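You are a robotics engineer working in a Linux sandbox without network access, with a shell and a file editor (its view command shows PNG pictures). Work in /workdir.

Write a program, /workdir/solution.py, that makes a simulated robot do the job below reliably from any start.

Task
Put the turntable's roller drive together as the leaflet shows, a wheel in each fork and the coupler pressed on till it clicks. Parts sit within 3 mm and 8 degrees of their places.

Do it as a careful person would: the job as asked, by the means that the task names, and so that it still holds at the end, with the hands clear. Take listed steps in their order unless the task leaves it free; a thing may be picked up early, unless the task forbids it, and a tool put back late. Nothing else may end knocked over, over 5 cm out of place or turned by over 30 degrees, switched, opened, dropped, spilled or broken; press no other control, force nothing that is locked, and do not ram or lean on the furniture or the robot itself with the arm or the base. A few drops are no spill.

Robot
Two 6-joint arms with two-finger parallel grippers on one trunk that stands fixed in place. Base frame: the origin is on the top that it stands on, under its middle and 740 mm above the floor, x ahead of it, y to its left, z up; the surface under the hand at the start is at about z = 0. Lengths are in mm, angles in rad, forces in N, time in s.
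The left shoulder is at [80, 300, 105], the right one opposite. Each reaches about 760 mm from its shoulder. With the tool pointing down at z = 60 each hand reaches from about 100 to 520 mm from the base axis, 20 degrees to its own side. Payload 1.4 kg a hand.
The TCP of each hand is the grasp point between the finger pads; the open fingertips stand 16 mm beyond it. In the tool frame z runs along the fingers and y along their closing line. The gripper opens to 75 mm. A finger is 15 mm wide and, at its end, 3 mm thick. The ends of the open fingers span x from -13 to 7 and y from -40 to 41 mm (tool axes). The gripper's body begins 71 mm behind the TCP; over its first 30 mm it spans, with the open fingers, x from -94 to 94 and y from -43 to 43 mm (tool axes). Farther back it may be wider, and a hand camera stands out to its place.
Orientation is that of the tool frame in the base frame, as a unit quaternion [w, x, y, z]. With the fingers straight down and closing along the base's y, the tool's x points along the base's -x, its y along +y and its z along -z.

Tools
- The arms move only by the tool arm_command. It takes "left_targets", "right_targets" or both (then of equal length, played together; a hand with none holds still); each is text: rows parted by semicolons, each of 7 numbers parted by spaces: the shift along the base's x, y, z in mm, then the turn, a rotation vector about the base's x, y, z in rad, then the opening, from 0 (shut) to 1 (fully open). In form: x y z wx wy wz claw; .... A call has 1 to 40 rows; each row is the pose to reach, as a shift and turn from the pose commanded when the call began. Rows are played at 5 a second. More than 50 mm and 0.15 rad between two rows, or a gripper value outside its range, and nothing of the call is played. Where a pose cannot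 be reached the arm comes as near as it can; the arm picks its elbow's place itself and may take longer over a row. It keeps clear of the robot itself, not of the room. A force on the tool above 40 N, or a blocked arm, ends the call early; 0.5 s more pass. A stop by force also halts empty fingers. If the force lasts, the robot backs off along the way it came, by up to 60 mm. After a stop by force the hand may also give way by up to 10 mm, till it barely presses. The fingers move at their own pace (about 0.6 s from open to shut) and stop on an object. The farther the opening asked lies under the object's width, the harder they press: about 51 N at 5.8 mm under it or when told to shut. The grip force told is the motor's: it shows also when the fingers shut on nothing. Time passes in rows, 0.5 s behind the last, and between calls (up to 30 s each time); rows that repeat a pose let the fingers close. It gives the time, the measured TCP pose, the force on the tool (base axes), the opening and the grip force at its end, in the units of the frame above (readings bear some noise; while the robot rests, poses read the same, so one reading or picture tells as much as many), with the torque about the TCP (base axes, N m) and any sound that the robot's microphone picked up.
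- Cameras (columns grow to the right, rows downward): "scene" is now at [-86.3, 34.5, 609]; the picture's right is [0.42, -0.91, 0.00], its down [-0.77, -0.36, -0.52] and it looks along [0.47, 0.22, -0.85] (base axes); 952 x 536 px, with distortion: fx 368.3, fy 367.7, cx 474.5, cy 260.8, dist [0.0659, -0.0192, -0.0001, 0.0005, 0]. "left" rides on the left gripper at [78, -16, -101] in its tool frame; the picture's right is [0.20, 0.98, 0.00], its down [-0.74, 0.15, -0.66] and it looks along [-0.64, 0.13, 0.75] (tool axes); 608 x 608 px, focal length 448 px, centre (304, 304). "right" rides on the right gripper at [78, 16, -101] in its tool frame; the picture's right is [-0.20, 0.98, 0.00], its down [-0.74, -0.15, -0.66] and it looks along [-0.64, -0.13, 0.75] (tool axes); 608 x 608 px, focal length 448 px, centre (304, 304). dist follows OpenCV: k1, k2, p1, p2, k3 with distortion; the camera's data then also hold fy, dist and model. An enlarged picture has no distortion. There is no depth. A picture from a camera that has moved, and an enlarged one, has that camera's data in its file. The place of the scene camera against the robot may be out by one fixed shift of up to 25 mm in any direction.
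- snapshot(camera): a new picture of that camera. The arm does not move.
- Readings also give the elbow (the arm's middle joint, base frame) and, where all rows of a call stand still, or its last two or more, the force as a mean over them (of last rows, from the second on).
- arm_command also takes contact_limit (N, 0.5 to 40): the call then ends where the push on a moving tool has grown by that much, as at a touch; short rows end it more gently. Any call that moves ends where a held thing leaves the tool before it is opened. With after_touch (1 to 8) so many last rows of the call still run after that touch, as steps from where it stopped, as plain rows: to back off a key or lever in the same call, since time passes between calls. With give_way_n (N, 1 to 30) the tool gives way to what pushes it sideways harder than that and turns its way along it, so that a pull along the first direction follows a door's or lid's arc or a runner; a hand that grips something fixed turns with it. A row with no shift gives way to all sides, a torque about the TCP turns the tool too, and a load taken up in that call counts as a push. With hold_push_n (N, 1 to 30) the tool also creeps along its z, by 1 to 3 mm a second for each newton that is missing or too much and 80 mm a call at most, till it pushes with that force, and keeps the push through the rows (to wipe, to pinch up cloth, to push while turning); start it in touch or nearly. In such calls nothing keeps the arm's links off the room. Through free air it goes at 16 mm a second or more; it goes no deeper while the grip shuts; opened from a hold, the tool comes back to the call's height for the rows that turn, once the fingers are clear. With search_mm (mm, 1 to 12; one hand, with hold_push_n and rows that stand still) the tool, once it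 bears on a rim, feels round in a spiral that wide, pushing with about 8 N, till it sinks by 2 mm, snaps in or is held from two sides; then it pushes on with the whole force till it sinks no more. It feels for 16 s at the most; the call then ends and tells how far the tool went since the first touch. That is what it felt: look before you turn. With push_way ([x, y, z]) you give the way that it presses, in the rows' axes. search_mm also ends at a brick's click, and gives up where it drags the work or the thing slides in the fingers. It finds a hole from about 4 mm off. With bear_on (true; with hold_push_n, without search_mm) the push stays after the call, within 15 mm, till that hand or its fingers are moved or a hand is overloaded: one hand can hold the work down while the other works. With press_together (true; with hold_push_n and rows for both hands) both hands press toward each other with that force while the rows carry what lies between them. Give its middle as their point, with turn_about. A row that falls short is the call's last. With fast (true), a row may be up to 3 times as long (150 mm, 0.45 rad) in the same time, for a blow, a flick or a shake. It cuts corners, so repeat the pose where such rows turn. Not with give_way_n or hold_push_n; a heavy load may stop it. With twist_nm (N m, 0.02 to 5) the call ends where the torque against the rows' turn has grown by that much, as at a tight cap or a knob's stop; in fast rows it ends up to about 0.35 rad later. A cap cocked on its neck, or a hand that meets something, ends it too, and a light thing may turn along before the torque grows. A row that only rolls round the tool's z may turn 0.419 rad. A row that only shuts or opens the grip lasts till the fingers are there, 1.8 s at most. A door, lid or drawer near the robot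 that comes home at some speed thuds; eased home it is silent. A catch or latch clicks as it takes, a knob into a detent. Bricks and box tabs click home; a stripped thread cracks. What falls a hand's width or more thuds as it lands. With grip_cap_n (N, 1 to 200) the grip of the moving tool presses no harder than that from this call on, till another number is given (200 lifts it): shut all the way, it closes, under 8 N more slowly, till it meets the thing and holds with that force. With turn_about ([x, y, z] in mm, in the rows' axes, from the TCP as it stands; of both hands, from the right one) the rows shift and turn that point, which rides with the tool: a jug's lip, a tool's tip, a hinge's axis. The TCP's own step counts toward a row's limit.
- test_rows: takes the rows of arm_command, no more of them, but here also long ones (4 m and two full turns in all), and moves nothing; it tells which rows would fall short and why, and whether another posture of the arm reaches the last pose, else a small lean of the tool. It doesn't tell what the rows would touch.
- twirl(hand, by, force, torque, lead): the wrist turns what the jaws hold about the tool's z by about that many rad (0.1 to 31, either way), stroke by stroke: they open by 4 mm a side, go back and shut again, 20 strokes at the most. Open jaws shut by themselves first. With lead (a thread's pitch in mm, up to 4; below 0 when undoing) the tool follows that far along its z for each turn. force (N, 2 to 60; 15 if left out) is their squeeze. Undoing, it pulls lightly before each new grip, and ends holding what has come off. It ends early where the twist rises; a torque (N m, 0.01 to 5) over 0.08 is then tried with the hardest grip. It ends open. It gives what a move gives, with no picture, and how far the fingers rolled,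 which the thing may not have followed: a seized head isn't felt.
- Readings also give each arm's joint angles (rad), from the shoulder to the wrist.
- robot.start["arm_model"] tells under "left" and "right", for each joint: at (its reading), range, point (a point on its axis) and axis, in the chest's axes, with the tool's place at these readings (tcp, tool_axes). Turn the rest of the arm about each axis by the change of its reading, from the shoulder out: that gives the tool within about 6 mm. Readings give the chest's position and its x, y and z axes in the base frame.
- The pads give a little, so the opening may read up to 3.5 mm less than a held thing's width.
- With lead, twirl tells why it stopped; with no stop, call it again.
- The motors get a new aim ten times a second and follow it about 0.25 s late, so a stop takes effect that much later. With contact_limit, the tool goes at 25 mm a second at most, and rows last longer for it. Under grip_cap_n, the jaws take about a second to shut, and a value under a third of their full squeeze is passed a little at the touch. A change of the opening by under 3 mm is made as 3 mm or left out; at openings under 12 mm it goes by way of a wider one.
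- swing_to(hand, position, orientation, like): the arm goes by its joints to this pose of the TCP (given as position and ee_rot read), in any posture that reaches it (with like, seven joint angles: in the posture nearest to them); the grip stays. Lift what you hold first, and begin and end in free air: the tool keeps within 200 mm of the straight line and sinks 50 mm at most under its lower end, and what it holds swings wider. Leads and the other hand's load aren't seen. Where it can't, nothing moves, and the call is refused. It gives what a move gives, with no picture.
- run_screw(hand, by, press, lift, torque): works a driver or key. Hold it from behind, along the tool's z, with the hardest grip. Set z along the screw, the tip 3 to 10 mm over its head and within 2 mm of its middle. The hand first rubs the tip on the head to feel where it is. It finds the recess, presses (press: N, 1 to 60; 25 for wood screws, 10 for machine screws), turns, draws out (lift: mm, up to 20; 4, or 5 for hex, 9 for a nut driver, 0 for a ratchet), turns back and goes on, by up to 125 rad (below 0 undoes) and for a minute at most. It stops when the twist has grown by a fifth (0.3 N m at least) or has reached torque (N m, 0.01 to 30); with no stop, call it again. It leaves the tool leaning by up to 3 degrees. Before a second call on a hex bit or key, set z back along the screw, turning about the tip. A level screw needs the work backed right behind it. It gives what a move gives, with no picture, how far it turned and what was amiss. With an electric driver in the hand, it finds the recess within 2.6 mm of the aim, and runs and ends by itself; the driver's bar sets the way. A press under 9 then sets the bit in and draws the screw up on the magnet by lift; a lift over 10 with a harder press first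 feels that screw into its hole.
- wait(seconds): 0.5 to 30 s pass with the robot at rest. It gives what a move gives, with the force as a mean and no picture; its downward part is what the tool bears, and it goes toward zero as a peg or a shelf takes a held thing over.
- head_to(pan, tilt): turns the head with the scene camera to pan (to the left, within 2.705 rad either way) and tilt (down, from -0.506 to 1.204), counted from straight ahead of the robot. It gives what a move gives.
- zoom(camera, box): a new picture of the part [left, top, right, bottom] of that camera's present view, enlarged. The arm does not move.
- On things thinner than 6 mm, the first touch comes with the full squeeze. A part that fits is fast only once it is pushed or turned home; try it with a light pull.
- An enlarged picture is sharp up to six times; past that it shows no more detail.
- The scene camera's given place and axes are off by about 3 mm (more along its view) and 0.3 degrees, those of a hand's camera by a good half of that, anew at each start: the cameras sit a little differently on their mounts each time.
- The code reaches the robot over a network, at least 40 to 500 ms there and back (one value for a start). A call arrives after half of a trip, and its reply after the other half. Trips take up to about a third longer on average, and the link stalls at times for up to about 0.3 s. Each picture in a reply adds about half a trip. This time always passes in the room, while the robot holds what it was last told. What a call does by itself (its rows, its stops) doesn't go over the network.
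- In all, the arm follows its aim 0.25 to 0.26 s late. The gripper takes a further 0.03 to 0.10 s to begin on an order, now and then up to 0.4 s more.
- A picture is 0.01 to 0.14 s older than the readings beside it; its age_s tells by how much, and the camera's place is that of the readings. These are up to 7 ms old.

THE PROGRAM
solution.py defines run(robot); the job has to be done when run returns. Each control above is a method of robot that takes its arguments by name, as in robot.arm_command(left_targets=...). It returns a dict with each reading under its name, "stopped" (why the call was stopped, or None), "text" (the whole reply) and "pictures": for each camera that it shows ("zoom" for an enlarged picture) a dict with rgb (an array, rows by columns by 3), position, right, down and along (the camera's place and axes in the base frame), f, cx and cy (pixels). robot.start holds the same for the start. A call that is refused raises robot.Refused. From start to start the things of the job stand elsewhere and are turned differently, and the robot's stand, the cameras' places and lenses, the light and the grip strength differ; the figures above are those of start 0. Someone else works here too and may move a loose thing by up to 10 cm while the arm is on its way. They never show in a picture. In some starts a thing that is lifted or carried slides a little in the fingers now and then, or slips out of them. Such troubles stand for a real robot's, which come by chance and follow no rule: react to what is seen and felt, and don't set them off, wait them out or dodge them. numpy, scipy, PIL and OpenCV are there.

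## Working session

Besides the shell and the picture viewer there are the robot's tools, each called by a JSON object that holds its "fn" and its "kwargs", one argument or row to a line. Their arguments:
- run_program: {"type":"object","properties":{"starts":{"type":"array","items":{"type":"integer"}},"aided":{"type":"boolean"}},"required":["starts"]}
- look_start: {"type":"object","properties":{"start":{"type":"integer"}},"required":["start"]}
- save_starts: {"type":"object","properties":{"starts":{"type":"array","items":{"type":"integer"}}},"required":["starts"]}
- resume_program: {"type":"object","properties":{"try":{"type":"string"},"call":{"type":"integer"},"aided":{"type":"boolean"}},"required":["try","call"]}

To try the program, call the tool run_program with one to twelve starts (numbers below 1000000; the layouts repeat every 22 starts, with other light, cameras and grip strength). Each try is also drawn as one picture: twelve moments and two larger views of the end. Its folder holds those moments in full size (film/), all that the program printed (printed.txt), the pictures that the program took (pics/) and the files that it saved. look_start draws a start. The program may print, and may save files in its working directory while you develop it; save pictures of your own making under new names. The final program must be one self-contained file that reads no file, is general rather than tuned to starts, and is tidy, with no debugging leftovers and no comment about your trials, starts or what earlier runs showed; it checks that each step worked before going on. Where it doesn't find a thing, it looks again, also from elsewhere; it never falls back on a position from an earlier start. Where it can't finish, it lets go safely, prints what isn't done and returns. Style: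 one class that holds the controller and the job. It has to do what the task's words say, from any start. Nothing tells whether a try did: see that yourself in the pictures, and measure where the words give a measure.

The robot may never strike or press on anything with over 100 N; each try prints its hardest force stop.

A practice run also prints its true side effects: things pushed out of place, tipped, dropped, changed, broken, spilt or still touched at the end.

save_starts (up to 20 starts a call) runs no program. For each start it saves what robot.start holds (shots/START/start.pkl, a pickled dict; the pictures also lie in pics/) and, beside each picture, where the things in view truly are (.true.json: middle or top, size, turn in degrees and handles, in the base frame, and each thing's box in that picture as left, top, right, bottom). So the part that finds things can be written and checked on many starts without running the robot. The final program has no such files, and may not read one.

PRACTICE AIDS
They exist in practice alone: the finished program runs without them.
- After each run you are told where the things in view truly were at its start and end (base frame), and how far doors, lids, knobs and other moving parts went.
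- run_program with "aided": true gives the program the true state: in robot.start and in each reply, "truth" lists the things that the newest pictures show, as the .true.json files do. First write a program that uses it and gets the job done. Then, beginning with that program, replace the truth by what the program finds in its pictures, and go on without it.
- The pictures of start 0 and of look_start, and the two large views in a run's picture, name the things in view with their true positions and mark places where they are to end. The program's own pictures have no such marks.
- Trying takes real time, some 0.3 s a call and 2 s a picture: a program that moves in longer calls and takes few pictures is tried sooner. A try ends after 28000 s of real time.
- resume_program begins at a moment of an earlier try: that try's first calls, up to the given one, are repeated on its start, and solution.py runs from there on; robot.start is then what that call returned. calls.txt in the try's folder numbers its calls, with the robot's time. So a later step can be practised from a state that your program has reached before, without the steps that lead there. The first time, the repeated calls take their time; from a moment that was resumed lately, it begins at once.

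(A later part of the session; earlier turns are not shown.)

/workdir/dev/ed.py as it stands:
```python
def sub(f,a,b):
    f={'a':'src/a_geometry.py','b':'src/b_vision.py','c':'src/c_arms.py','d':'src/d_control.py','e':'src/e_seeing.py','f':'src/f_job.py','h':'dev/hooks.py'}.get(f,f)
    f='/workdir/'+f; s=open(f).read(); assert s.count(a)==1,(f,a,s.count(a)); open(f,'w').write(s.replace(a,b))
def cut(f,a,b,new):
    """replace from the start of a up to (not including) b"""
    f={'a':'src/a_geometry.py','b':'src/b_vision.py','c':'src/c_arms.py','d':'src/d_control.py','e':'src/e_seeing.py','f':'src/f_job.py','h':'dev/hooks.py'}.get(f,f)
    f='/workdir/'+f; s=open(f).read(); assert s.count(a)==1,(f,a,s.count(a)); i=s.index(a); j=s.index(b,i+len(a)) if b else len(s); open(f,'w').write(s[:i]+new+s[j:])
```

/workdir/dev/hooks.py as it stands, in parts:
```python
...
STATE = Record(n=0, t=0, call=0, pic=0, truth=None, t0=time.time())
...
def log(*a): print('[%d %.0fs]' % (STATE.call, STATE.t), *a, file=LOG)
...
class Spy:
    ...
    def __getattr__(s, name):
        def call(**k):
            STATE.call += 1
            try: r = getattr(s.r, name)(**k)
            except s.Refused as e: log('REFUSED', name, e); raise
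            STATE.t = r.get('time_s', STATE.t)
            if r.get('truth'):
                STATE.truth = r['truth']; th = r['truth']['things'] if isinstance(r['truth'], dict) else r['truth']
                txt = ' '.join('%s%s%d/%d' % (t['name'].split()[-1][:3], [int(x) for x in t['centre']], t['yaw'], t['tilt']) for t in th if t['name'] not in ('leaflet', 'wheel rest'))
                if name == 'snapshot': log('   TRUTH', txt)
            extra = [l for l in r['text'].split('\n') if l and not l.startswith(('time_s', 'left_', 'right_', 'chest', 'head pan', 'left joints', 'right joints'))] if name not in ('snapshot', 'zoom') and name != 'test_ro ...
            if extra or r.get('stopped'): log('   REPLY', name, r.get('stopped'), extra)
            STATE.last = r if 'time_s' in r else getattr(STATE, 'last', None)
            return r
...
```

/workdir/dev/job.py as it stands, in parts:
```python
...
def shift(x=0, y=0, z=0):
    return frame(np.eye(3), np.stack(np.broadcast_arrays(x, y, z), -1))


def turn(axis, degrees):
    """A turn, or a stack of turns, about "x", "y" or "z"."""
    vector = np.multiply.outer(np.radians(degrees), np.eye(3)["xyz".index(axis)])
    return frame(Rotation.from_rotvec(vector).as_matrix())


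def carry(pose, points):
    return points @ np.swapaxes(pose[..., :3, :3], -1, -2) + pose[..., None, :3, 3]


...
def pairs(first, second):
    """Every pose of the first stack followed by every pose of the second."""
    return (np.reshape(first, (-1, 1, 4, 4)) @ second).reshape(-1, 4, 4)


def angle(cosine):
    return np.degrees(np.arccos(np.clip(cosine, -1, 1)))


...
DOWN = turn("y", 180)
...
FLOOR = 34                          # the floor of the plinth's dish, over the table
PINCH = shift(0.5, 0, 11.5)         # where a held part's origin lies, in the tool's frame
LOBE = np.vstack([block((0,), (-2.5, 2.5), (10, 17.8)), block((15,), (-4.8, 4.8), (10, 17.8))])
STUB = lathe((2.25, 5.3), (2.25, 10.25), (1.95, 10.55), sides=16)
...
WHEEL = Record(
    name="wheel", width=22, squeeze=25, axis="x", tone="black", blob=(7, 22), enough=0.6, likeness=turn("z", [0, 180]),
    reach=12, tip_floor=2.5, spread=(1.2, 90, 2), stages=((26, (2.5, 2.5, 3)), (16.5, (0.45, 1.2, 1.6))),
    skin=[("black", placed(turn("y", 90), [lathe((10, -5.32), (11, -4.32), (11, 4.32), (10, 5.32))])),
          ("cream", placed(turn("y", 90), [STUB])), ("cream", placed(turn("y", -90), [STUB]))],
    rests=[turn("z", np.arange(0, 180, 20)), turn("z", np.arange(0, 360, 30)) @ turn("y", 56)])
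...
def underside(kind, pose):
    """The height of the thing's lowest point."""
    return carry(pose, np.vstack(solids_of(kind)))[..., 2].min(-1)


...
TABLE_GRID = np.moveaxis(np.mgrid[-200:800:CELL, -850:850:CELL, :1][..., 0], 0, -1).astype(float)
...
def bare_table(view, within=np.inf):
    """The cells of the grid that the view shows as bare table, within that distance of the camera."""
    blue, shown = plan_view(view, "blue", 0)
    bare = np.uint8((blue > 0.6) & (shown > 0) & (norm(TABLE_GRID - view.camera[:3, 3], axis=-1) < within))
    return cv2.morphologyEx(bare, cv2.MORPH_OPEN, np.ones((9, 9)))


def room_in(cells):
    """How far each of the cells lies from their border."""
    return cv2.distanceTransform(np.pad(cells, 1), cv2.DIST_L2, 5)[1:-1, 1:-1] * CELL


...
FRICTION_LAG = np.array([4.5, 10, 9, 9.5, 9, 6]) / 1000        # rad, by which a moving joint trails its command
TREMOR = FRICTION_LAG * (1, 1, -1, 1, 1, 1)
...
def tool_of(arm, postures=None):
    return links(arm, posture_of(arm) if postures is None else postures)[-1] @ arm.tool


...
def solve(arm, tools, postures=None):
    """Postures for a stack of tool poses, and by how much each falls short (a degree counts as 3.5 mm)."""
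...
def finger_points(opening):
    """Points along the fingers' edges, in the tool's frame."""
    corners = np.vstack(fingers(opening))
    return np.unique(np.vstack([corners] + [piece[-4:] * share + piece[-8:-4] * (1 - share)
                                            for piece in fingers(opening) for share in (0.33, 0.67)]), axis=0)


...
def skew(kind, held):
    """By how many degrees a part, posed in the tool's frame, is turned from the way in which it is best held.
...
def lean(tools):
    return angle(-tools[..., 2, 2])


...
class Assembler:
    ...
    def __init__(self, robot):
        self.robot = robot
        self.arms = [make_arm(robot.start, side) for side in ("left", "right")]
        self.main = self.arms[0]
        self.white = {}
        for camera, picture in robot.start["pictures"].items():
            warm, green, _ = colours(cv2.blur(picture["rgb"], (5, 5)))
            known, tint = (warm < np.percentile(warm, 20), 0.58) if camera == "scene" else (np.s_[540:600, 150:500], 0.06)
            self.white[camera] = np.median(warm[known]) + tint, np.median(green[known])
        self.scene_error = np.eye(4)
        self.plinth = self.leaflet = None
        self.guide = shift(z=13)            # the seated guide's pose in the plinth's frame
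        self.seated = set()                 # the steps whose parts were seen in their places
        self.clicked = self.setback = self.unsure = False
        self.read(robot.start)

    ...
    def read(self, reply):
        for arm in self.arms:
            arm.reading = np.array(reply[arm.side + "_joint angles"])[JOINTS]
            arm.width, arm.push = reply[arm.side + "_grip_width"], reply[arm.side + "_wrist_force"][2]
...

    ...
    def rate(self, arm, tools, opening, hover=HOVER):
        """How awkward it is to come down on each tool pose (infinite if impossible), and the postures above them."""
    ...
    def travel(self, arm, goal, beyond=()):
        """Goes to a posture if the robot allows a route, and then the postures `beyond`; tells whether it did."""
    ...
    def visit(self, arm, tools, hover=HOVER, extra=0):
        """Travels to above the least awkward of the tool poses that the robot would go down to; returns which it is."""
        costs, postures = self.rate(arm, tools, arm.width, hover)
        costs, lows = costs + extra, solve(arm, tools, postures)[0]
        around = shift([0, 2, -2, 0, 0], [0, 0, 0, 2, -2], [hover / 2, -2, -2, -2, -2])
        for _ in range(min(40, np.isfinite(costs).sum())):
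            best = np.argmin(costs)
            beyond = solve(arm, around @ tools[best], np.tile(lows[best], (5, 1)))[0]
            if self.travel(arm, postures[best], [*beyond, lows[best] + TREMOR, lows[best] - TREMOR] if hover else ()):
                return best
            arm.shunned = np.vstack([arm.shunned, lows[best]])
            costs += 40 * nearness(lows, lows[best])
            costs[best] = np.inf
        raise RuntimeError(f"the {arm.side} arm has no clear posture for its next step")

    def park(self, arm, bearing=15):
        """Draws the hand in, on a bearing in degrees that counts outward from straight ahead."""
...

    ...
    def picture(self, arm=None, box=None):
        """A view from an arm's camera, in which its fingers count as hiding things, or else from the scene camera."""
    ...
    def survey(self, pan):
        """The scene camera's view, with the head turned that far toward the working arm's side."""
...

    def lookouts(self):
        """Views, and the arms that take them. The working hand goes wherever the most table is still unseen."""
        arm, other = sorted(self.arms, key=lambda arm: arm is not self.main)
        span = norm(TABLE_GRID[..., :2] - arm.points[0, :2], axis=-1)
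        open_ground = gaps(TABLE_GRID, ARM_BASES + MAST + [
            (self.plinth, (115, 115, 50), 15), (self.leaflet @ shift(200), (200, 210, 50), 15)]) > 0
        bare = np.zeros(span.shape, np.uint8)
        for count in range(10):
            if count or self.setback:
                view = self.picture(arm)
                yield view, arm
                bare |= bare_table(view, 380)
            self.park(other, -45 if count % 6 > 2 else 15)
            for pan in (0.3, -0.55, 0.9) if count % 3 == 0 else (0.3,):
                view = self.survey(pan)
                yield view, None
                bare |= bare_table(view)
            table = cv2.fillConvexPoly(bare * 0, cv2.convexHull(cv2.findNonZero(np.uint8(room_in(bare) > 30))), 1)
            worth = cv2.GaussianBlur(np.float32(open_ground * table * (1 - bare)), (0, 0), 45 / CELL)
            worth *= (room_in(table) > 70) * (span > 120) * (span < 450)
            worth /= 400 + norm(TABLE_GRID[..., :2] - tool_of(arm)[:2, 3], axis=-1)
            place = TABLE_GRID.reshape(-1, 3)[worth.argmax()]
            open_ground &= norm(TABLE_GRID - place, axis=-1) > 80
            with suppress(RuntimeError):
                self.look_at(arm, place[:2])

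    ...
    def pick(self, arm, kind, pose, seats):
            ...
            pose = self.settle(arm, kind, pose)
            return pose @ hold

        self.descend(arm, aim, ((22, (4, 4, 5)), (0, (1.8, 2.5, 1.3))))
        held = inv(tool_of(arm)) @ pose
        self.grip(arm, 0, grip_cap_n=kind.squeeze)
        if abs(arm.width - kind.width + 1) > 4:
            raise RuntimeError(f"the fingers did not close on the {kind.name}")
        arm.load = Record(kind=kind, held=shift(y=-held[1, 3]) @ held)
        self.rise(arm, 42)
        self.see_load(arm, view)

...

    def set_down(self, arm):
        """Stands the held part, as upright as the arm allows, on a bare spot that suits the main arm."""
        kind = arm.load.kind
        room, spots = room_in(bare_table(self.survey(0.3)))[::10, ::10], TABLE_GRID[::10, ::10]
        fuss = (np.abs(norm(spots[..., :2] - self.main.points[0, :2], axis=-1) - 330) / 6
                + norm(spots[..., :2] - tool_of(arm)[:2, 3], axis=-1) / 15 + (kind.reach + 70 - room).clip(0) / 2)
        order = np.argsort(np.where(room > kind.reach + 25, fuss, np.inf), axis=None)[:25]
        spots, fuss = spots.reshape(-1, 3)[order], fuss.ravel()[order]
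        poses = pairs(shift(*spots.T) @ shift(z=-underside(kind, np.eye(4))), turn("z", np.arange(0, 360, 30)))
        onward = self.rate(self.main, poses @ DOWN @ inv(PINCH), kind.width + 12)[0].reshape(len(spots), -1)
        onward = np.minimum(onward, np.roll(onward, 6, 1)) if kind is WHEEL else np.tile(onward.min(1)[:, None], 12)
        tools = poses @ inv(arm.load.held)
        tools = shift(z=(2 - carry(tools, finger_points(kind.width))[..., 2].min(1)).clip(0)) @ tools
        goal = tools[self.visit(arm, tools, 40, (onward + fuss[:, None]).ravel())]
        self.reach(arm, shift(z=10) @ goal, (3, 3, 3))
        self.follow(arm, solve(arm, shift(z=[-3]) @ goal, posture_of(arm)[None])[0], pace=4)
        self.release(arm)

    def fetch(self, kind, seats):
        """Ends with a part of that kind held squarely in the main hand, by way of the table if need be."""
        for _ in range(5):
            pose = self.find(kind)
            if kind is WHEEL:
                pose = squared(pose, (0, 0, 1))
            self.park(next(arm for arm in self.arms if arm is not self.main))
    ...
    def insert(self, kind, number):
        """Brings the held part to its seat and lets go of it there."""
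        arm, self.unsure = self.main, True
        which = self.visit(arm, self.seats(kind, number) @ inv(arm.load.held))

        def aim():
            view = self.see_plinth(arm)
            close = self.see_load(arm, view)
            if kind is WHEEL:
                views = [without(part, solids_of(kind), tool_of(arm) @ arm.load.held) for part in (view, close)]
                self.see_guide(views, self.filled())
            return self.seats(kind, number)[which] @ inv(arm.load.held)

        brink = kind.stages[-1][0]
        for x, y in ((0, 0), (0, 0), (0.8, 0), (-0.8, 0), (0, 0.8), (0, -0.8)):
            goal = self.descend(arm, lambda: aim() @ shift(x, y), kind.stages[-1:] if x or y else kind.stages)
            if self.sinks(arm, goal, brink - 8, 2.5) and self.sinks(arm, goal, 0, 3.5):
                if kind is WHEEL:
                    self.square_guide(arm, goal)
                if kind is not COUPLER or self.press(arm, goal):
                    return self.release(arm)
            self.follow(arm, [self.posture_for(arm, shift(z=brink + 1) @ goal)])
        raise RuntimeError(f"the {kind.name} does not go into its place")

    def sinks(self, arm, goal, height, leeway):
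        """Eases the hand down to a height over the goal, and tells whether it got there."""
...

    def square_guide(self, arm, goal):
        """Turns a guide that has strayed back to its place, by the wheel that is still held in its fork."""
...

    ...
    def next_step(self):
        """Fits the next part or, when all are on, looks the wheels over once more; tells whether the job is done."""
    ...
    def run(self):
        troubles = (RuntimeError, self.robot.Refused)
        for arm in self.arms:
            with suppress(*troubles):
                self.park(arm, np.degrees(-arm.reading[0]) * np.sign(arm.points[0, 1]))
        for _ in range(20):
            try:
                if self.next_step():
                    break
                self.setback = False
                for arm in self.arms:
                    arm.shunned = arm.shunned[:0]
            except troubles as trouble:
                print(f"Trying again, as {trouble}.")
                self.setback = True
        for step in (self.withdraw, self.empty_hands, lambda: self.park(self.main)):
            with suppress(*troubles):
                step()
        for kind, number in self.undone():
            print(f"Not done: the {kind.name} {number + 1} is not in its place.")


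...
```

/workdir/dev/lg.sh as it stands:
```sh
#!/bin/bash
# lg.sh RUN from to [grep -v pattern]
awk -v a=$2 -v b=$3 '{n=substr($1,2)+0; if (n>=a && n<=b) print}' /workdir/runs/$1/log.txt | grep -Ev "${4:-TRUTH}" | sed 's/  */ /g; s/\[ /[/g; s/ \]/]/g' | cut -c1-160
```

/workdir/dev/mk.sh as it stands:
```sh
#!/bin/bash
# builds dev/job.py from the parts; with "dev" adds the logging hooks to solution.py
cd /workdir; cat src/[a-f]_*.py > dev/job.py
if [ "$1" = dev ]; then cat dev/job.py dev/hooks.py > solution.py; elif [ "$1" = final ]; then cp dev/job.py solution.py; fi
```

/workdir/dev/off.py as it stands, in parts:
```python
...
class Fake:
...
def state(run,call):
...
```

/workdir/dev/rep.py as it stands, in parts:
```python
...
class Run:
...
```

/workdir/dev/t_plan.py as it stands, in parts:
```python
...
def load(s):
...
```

View /workdir/start0/pics/000_scene.png

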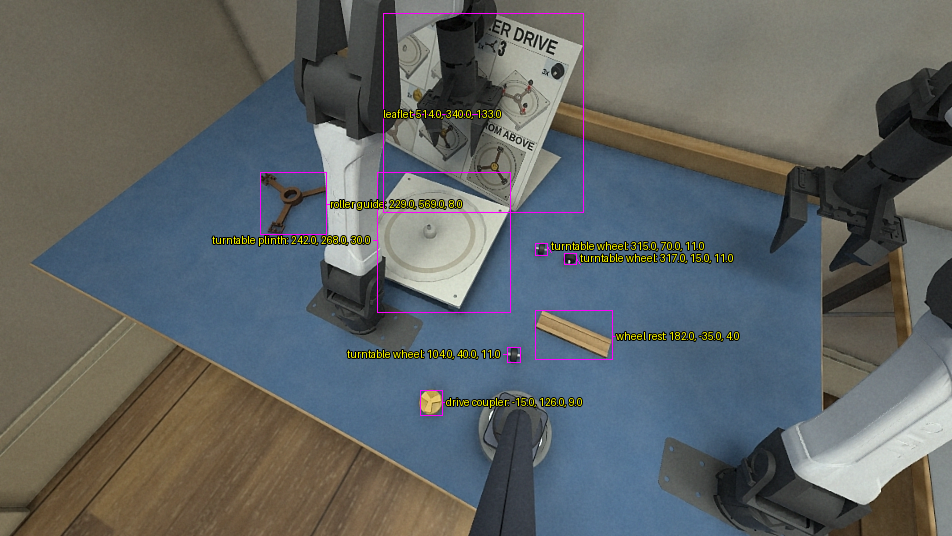

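```bash
cd /workdir; rm -rf dev/src_024; cp -r src dev/src_024; . dev/env; python - <<'E'
from ed import *
# oracle margin
cut('d','''        around = shift([0, 2, -2, 0, 0]''','''                return best''','''        around = shift([0, 0, 2, -2, 0, 0], [0, 0, 0, 0, 2, -2], [hover / 2, hover / 4, -2, -2, -2, -2])
        for _ in range(min(40, np.isfinite(costs).sum())):
            best = np.argmin(costs)
            lead = 1.3 * FRICTION_LAG * np.sign(lows[best] - postures[best])
            beyond = solve(arm, around @ tools[best], np.tile(lows[best], (6, 1)))[0] + lead
            if self.travel(arm, postures[best], [*beyond, lows[best] + TREMOR, lows[best] - TREMOR] if hover else ()):
''')
sub('d','''        self.clicked = self.setback = self.unsure = False
''','''        self.bare = np.zeros(TABLE_GRID.shape[:2], np.uint8)    # where the last search saw bare table
        self.clicked = self.unsure = False
        self.setbacks = 0
''')
# lookouts keep what they saw
cut('e','''        bare = np.zeros(span.shape, np.uint8)''','''            table = cv2''','''        bare = self.bare = np.zeros_like(self.bare)
        for count in range(10):
            if count or self.setbacks:
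                view = self.picture(arm)
                bare |= bare_table(view, 380)
                yield view, arm
            self.park(other, -45 if count % 6 > 2 else 15)
            for pan in (0.3, -0.55, 0.9) if count % 3 == 0 else (0.3,):
                view = self.survey(pan)
                bare |= bare_table(view)
                yield view, None
''')
cut('f','''    def set_down(self, arm):''','''        self.reach(arm, shift(z=10) @ goal''','''    def set_down(self, arm):
        """Stands the held part, as upright as the arm allows, on a bare spot that suits the main arm.

        Failing that, it goes back to where it was taken from."""
        kind, held = arm.load.kind, arm.load.held
        room = room_in(self.bare | bare_table(self.survey(0.3)) | bare_table(self.survey(-0.3)))[::10, ::10]
        spots = TABLE_GRID[::10, ::10]
        main_span, span = (norm(spots[..., :2] - one.points[0, :2], axis=-1) for one in (self.main, arm))
        fuss = (np.abs(main_span - 330) / 6 + (span - 470).clip(0) / 2 + (200 - span).clip(0) / 2
                + norm(spots[..., :2] - tool_of(arm)[:2, 3], axis=-1) / 15 + (kind.reach + 70 - room).clip(0) / 2)
        fuss[room < kind.reach + 25] = np.inf
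        order = np.argsort(fuss, axis=None)[:30]
        poses = pairs(shift(*spots.reshape(-1, 3)[order].T), turn("z", np.arange(0, 360, 30)))
        onward = self.rate(self.main, shift(z=-underside(kind, np.eye(4))) @ poses @ DOWN @ inv(PINCH), kind.width + 12)
        onward = np.minimum(onward[0], 150).reshape(len(order), -1)
        onward = np.minimum(onward, np.roll(onward, 6, 1)) if kind is WHEEL else np.tile(onward.min(1)[:, None], 12)
        tilts = np.arange(-60, 61, 15)
        holds = inv(held) @ PINCH @ turn("y", tilts) @ inv(PINCH)
        useful = lean(holds) <= lean(inv(held)) + 0.1
        lift = -np.minimum(underside(kind, holds @ held), carry(holds, finger_points(kind.width))[..., 2].min(1) - 2)
        tools = np.vstack([pairs(poses, (shift(z=lift) @ holds)[useful]), [arm.load.source]])
        costs = np.add.outer(onward + fuss.ravel()[order, None], tilts[useful] ** 2 / 9)
        goal = tools[self.visit(arm, tools, 40, np.r_[costs.ravel(), 600])]
''')
sub('f','''        arm.load = Record(kind=kind, held=shift(y=-held[1, 3]) @ held)''','''        arm.load = Record(kind=kind, held=shift(y=-held[1, 3]) @ held, source=tool_of(arm))''')
sub('f','''            if self.sinks(arm, goal, brink - 8, 2.5) and self.sinks(arm, goal, 0, 3.5):
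                if kind is WHEEL:
                    self.square_guide(arm, goal)
''','''            stop = max(0, FLOOR + FORK_TOP - (goal @ FINGERTIP)[2, 3]) if kind is WHEEL else 0
            if self.sinks(arm, goal, brink - 8, 2.5) and self.sinks(arm, goal, stop, max(2.2, 3.5 - stop)):
                if kind is WHEEL:
                    self.square_guide(arm, shift(z=stop) @ goal)
''')
sub('a','''PINCH = shift(0.5, 0, 11.5)         # where a held part's origin lies, in the tool's frame
''','''FORK_TOP = 8.6                      # over that floor; fingers that went lower would drag the guide round as they open
PINCH = shift(0.5, 0, 11.5)         # where a held part's origin lies, in the tool's frame
FINGERTIP = shift(z=16)
''')
cut('f','''        for _ in range(20):
            try:''','''        for step in (self.withdraw''','''        for _ in range(40):
            try:
                if self.setbacks > 7 or self.next_step():
                    break
                self.setbacks = 0
                for arm in self.arms:
                    arm.shunned = arm.shunned[:0]
            except troubles as trouble:
                print(f"Trying again, as {trouble}.")
                self.setbacks += 1
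''')
E
grep -n "setback" src/*.py; dev/mk.sh dev; cat > dev/t_sd.py <<'E'
from off import *
import time
for run,call,side,n in (('024_start21',None,'right',21),('024_start18',None,'left',18),('024_start43',None,'right',43)):
    L=open(f'/workdir/runs/{run}/log.txt').read().split('\n')
    i=max(k for k,l in enumerate(L) if 'set_down' in l); call=int(L[i][1:].split()[0])
    R=Run(run); C=R.C; ks=[k for k in sorted(C) if C[k]['arms'][side][2] and np.linalg.norm(C[k]['camera'][:3,3]-[-86,0,609])<120]
    k=ks[-1]; job=state(run,k); job.allowed=lambda arm,p:len(p); arm=[a for a in job.arms if a.side==side][0]
    arm.load=Record(kind=WHEEL,held=C[k]['arms'][side][2][1],source=shift(z=-42)@tool_of(arm))
    v=R.view(k); job.survey=lambda pan:v
    class Done(Exception):pass
    def reach(arm,goal,l): print(run,k,'goal',goal[:3,3].round(),'lean %.0f'%lean(goal),'part tilt %.0f'%(90-angle((goal@arm.load.held)[2,0])),'skew %.0f'%skew(WHEEL,arm.load.held),time.time()-t); raise Done
    job.reach=reach; t=time.time()
    try: job.set_down(arm)
    except Done: pass
    except RuntimeError as e: print(run,e)
E
python dev/t_sd.py
```

```text
src/d_control.py:25:        self.setbacks = 0
src/e_seeing.py:99:            if count or self.setbacks:
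src/f_job.py:305:                if self.setbacks > 7 or self.next_step():
src/f_job.py:307:                self.setbacks = 0
src/f_job.py:312:                self.setbacks += 1
024_start21 226 goal [161.  -8.  33.] lean 7 part tilt 0 skew 30 0.3891792297363281Traceback (most recent call last):
  File "/workdir/dev/t_sd.py", line 9, in <module>
    v=R.view(k); job.survey=lambda pan:v
  File "/workdir/dev/rep.py", line 20, in view
    C=s.C[c]; v=make_view(pic(s.P[c]),C['camera'],C['white']); side=s.side(c)
                              ~~~^^^
KeyError: 246
```

```bash
cd /workdir; . dev/env; sed -i 's/if C\[k\]\[.arms.\]\[side\]\[2\] and/if k in R.P and C[k]["arms"][side][2] and/' dev/t_sd.py; python dev/t_sd.py
```

```text
024_start21 226 goal [161.  -8.  33.] lean 7 part tilt 0 skew 30 0.38457536697387695Traceback (most recent call last):
  File "/workdir/dev/t_sd.py", line 7, in <module>
    k=ks[-1]; job=state(run,k); job.allowed=lambda arm,p:len(p); arm=[a for a in job.arms if a.side==side][0]
      ~~^^^^
IndexError: list index out of range
```

```bash
cd /workdir; . dev/env; cat dev/rep.py; ls runs/024_start18/pics | tail -8; dev/lg.sh 024_start18 186 246 'fit plinth' | cut -c1-220
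```

```text
import sys,glob,json,pickle,os; sys.path.insert(0,'/workdir/dev')
from job import *
import job as J
np.set_printoptions(precision=2,suppress=True,linewidth=200)
def pics(run):
    calls=[l.split() for l in open(f'/workdir/runs/{run}/calls.txt')]
    n=[int(c[0]) for c in calls if c[3] in('snapshot','zoom')]
    fs=sorted((f for f in glob.glob(f'/workdir/runs/{run}/pics/*.png') if not os.path.basename(f).startswith('000')),key=lambda f:int(os.path.basename(f).split('_')[0]))
    assert len(n)==len(fs),(len(n),len(fs)); return dict(zip(n,fs))
def pic(f):
    p=json.load(open(f[:-4]+'.json')); p['rgb']=cv2.imread(f)[...,::-1].copy(); return p
def pz(T): return '%s h%.1f t%s' % (T[:3, 3], heading(T), np.degrees(T[:2, 2]))
class Run:
    def __init__(s,run): s.P=pics(run); s.C=pickle.load(open(f'/workdir/runs/{run}/cams.pkl','rb')); s.run=run
    def side(s,c):
        b=os.path.basename(s.P[c])
        if 'zoom' in b: return s.side(max(k for k in s.P if k<c and 'zoom' not in s.P[k]))
        return [k for k in('left','right','scene') if k in b][0]
    def view(s,c):
        C=s.C[c]; v=make_view(pic(s.P[c]),C['camera'],C['white']); side=s.side(c)
        if side!='scene':
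            tool,w,_=C['arms'][side]; v=without(v,[block((-40,40),(19,40),(50,))],v.camera,0); v=without(v,fingers(w),tool)
        return v
def show(v,kind=None,pose=None,tag=''):
    im=np.ascontiguousarray(np.clip((v.rgb[...,::-1]/255.)**.7*290,0,255).astype('uint8')); im[v.hidden>0]=im[v.hidden>0]*.8+(40,0,0)
    if kind is not None:
        for tone,pts,_ in outline(v,kind,pose,3):
            for u in project(v,carry(pose,pts)): cv2.circle(im,tuple(np.int32(u*16)),10,(0,255,0),-1,cv2.LINE_AA,4)
    cv2.putText(im,tag,(5,20),0,.6,(0,255,255),2); return im
268_zoom.json
268_zoom.png
270_scene.json
270_scene.png
273_scene.json
273_scene.png
275_scene.json
275_scene.png
[186 211s] TRUTH pli[263, 278, 30]-106/0 gui[251, 267, 42]134/0 whe[340, 257, 45]165/0 whe[36, 95, 11]64/0 whe[326, 100, 11]100/0 cou[103, 55, 9]110/0
[187 212s] follow l [347.74 255.89 92.52] err [-0.73 1.39 -1.7] dq [-4. 2. 6. -2. -0. -2.] F [0.0, -0.1, -1.1] w 31.8
[187 212s] check wheel 0
[188 212s] TRUTH pli[263, 278, 30]-106/0 gui[251, 267, 42]134/0 whe[340, 257, 45]165/0 whe[36, 95, 11]64/0 whe[326, 100, 11]100/0 cou[103, 55, 9]110/0
[188 212s] bias [0.48 0.66 -1.12 -0.67 1.22 -0.14] plinth [269.79 273.1 34.2] h-13.2 t[0.02 0.03]
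[188 212s] fit whole 0.88 [269.28 273.89 47.2] h-12.7 t[0.02 0.03] moved [-0.29 0.43 -0.] [0. 0. 0.65]
[189 212s] fit wheel 0.66 [347.17 256.2 45.01] h-12.5 t[0.43 6.3] moved [-0.12 -0.16 -0.17] [-6.28 0.41 0.13]
[189 212s] SEATED wheel 0 guide h0.6
[189 212s] withdraw
[189 212s] fetch wheel 
[189 212s] find wheel
[189 212s] park right 15
[191 214s] TRUTH pli[263, 278, 30]-106/0 gui[251, 267, 42]134/0 whe[340, 257, 45]165/0 whe[36, 95, 11]64/0 whe[326, 100, 11]100/0 cou[103, 55, 9]110/0
[192 214s] fit wheel 0.27 [399.93 300.74 42.53] h-75.4 t[18.94 -24.32] moved [-4.78 -7.13 9.21] [-27.03 -1.35 -6.61]
[194 214s] fit wheel 0.97 [39.06 98.41 6.33] h63.3 t[2.85 -0.55] moved [-0.79 -0.71 5.04] [0.64 2.84 3.32]
[194 214s] fit wheel 0.98 [39.11 98.43 6.11] h63.3 t[2.78 -0.5] moved [-1.79 -1.24 9.68] [0.58 2.77 3.32]
[194 214s] park right
[194 214s] bother left 110.9
[194 214s] bother right 156.2
[194 214s] pick left wheel 
[195 217s] grip left 35 -> 34.8 0.0
[196 217s] NOT ALLOWED 20 35 [1.62 -0.48 2.4 0.84 1.41 -0.12]
[197 217s] NOT ALLOWED 28 35 [1.62 -0.46 2.49 0.73 1.41 -0.39]
[199 223s] follow l [37.43 98.31 62.51] err [-0.6 0.45 0.73] dq [3. -7. 2. -0. 2. 8.] F [1.5, -1.5, 1.0] w 34.8
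[199 223s] visit left lean 25 q [1.47 -0.39 2.35 0.91 1.22 -0.48]
[200 223s] TRUTH pli[263, 278, 30]-106/0 gui[251, 267, 42]134/0 whe[340, 257, 45]165/0 whe[36, 95, 11]64/0 whe[326, 100, 11]100/0 cou[196, 67, 9]93/0
[201 223s] fit wheel 0.89 [31.35 93.51 17.83] h66.1 t[1.14 0.49] moved [0.23 -0.37 -0.21] [-0.43 1.17 6.1]
[201 223s] fit wheel 0.90 [31.35 93.51 17.83] h66.1 t[1.07 0.53] moved [3.35 6.01 6.83] [-0.47 1.09 6.1]
[203 225s] follow l [31.72 97.61 64.41] err [0.2 0.27 -0.92] dq [-1. -3. 5. -5. 1. 4.] F [1.3, 0.1, -0.8] w 34.8
[203 225s] visit left lean 25 q [1.51 -0.4 2.35 0.9 1.24 -0.41]
[203 225s] descend left 
[204 225s] fit wheel 0.92 [31.68 96.26 14.88] h65.6 t[0.06 0.86] moved [0.16 -1.07 0.23] [-0.11 -0.1 0.17]
[204 225s] AIM [-17.87 -9. 44.59] [-0.06 -0.17 0.13]
[205 226s] follow l [31.15 98.39 36.67] err [-0.56 0.24 0.73] dq [-1. -5. 1. 1. -3. 4.] F [-1.1, 0.8, 1.3] w 34.8
[206 226s] fit wheel 0.87 [32.82 98.16 12.92] h65.5 t[0.39 0.81] moved [1.1 0.01 -0.35] [-0.26 0.11 0.09]
[206 226s] AIM [-9.36 -5.6 20.41] [0.13 0.12 0.09]
[207 227s] follow l [32.57 99.33 14.03] err [-0.22 0.28 1.17] dq [2. -8. 0. 3. 3. 6.] F [-0.7, -0.4, -0.1] w 34.8
[208 227s] fit wheel 0.94 [33.15 98.46 12.43] h65.5 t[1.32 0.8] moved [0.36 -0.6 0.25] [-0.13 0.95 -0.]
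[208 227s] AIM [0.2 -1.04 0.91] [0.35 -0.22 0.24]
[209 229s] grip left 0 -> 20.8 22.2
[210 230s] REPLY arm_command None ["left hand out of reach, approached as far as the arm can: row 1 (row 1: the arm would meet the robot's body; short by 13.0 m
[211 232s] !! TROUBLE in follow the left arm was stopped: out of reach
[211 232s] withdraw
[212 232s] REFUSED swing_to it found no way there; nothing moved
[213 233s] follow l [33.68 100.44 63.9] err [1.33 -1.78 2.16] dq [-7. 2. -9. 4. -3. -9.] F [0.3, -0.4, -2.1] w 20.8
[213 233s] set_down left
[215 234s] TRUTH pli[263, 278, 30]-106/0 gui[251, 267, 42]134/0 whe[340, 257, 45]165/0 whe[36, 95, 63]65/9 whe[326, 100, 11]100/0
[217 240s] REPLY arm_command stopped in row 24 (left hand): the held thing left the tool; the commanded pose is now the measured one ['stopped in row 24 (left h
[218 242s] !! TROUBLE in follow the wheel slipped out of the fingers
[218 242s] withdraw
[220 244s] follow l [99.97 -72.11 98.22] err [-1.24 0.61 -1.12] dq [2. 3. -0. 3. -2. -0.] F [0.0, -0.1, -1.7] w 0.0
[220 244s] fetch wheel 
[220 244s] find wheel
[221 244s] TRUTH pli[263, 278, 30]-106/0 gui[251, 267, 42]134/0 whe[340, 257, 45]165/0 whe[101, -51, 10]-81/120 whe[326, 100, 11]100/0
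[222 244s] fit wheel 0.69 [93.02 -47.09 15.3] h98.1 t[8.32 -33.92] moved [-0.26 1.66 -0.03] [36.42 9.18 -0.71]
[222 244s] fit wheel 0.99 [93.41 -49.21 13.24] h95.8 t[6.52 -48.74] moved [0.1 -2.96 -6.42] [58.36 9.54 -3.04]
[222 244s] park right
[222 244s] bother left 191.9
[222 244s] bother right inf
[222 244s] pick left wheel 
[223 246s] grip left 35 -> 35.0 0.0
[225 249s] follow l [94.13 -49.76 61.94] err [0.81 1.22 1.88] dq [-2. -11. 9. -3. 1. -3.] F [0.2, 3.3, -0.3] w 35.0
[225 249s] visit left lean 7 q [1.47 0.61 1.25 1.39 1.57 0.]
[226 249s] TRUTH pli[263, 278, 30]-106/0 gui[251, 267, 42]134/0 whe[340, 257, 45]165/0 whe[101, -51, 10]-81/120 whe[326, 100, 11]100/0
[227 249s] fit wheel 0.33 [96.54 -45.85 12.17] h143.2 t[16.94 -29.91] moved [-1.24 0.15 -3.55] [31.9 18.49 -1.1]
[227 249s] fit wheel 0.34 [96.33 -45.64 12.84] h135.7 t[35.89 -4.17] moved [0.02 -1.88 -7.59] [5.33 38.73 2.31]
[227 249s] fit wheel 0.34 [96.16 -45.34 13.64] h133.7 t[34.34 -5.83] moved [-0.84 0.66 2.64] [6.2 36.93 -0.21]
[227 249s] fit wheel 0.60 [97.05 -46.67 10.08] h96.9 t[29.04 -34.85] moved [0.05 -0.67 -0.92] [42.57 30.55 7.69]
[227 249s] fit wheel 0.97 [96.65 -45.84 12.99] h99.2 t[13.82 -47.47] moved [-0.38 0.92 -2.73] [57.66 15.33 2.44]
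[229 251s] follow l [96.56 -45.33 61.97] err [-0.08 0.51 -1.02] dq [-3. 4. -1. 2. -6. -0.] F [-0.1, -2.8, 1.3] w 35.0
[229 251s] visit left lean 7 q [1.45 0.61 1.26 1.4 1.56 0.05]
[229 251s] descend left 
[230 251s] fit wheel 0.99 [98.15 -46.02 13.41] h99.1 t[7.78 -48.67] moved [1.5 -0.18 0.42] [-0.11 -0.05 -0.15]
[230 251s] AIM [6.72 -1.46 48.11] [0.4 0.4 0.31]
[231 253s] follow l [98.44 -46.07 36.53] err [0.29 -0.06 1.12] dq [0. -5. 2. -2. 2. 1.] F [0.5, -0.8, 0.4] w 35.0
[232 253s] fit wheel 0.97 [98.29 -46.92 12.34] h99.2 t[8.32 -48.56] moved [0.14 -0.9 -1.07] [-0.09 0.21 0.45]
[232 253s] AIM [3.67 0.28 23.92] [-0.18 -0.15 -0.07]
[233 254s] follow l [98.03 -47.91 15.25] err [-0.26 -0.99 2.91] dq [1. -6. -4. 4. 0. 6.] F [-0.7, -0.5, 0.2] w 35.0
[235 258s] ease l err [0.6 0.27 0.02] dq [-0. 1. -1. 4. 0. -0.] trim [-1. -3. -1. -0. -0. 2.] F [-0.2, 0.2, -0.8]
[236 258s] fit wheel 0.95 [97.58 -46.89 13.36] h100.2 t[7.86 -48.82] moved [-0.71 0.03 1.02] [0.43 -0.41 0.2]
[236 258s] AIM [0.32 0.97 -0.98] [-0.15 -0.05 -1.01]
[237 260s] grip left 0 -> 21.0 22.6
[238 261s] follow l [98.37 -46.2 52.59] err [0.34 0.13 -1.82] dq [0. 7. -2. 1. 2. -0.] F [0.6, 0.6, -0.9] w 21.0
[239 261s] fit wheel 1.00 [98.48 -46.84 54.36] h103.4 t[8.88 -48.7] moved [0.04 -0.19 0.84] [-0.01 -1.19 0.81]
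[239 261s] held [0.08 0.01 9.67] [78.25 -2.15 158.95] skew 52.6
[239 261s] set_down left
[241 262s] TRUTH pli[263, 278, 30]-106/0 gui[251, 267, 42]134/0 whe[102, -52, 51]-77/119 cou[196, 67, 9]93/0
[241 262s] !! TROUBLE in visit the left arm has no clear posture for its next step
[241 262s] withdraw
[242 264s] follow l [100.64 -61.58 94.37] err [0.53 -0.6 -0.58] dq [-1. -1. 2. -5. 0. -2.] F [-0.4, 4.3, -1.7] w 21.0
[242 264s] set_down left
[244 265s] TRUTH pli[263, 278, 30]-106/0 gui[251, 267, 42]134/0 whe[103, -67, 94]-78/123 cou[196, 67, 9]93/0
[244 265s] !! TROUBLE in visit the left arm has no clear posture for its next step
[244 265s] withdraw
[244 265s] set_down left
[246 266s] TRUTH pli[263, 278, 30]-106/0 gui[251, 267, 42]134/0 whe[103, -68, 94]-78/123 cou[196, 67, 9]93/0
[246 266s] !! TROUBLE in visit the left arm has no clear posture for its next step
[246 266s] END real 463 s, cpu 59
```

```bash
cd /workdir; . dev/env; sed -i 's/and np.linalg.norm(C\[k\]\[.camera.\]\[:3,3\]-\[-86,0,609\])<120/and "scene" in R.P[k]/' dev/t_sd.py; python dev/t_sd.py
```

```text
024_start21 226 goal [161.  -8.  33.] lean 7 part tilt 0 skew 30 0.3726646900177002Traceback (most recent call last):
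  File "/workdir/dev/t_sd.py", line 7, in <module>
    k=ks[-1]; job=state(run,k); job.allowed=lambda arm,p:len(p); arm=[a for a in job.arms if a.side==side][0]
      ~~^^^^
IndexError: list index out of range
```

```bash
cd /workdir; . dev/env; python - <<'E'
from off import *
R=Run('024_start18')
print(list(R.P.items())[-4:]); print([(k,bool(R.C[k]['arms']['left'][2])) for k in sorted(R.C)[-8:]])
E
tail -12 runs/024_start18/calls.txt | cut -c1-120
```

```text
[(238, '/workdir/runs/024_start18/pics/268_zoom.png'), (240, '/workdir/runs/024_start18/pics/270_scene.png'), (243, '/workdir/runs/024_start18/pics/273_scene.png'), (245, '/workdir/runs/024_start18/pics/275_scene.png')]
[(227, False), (230, False), (232, False), (236, False), (239, True), (241, True), (244, True), (246, True)]
234 257.6 s arm_command
235 257.6 s zoom
236 259.5 s arm_command
237 260.8 s arm_command
238 260.9 s zoom
239 262.0 s head_to
240 262.1 s snapshot
241 263.8 s arm_command
242 264.8 s head_to
243 264.9 s snapshot
244 266.1 s head_to
245 266.2 s snapshot
```

```bash
cd /workdir; . dev/env; python - <<'E'
from ed import *
sub('h',"except s.Refused as e: log('REFUSED', name, e); raise","except s.Refused as e: log('REFUSED', name, e); STATE.call -= 1; raise")
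sub('dev/t_sd.py',"R=Run(run); C=R.C;","R=Run(run); C=R.C\n    if n==18: R.P={k+(k>211):f for k,f in R.P.items()}\n   ")
E
python dev/t_sd.py
```

```text
024_start21 226 goal [161.  -8.  33.] lean 7 part tilt 0 skew 30 0.35754847526550293
024_start18 246 goal [105. -37.  29.] lean 37 part tilt 15 skew 53 0.7118942737579346
024_start43 270 goal [161.  -7.  32.] lean 9 part tilt 0 skew 27 0.4134693145751953
```

```bash
cd /workdir; dev/mk.sh dev; python -c "import ast;ast.parse(open('solution.py').read())"
```

```text
(no output)
```

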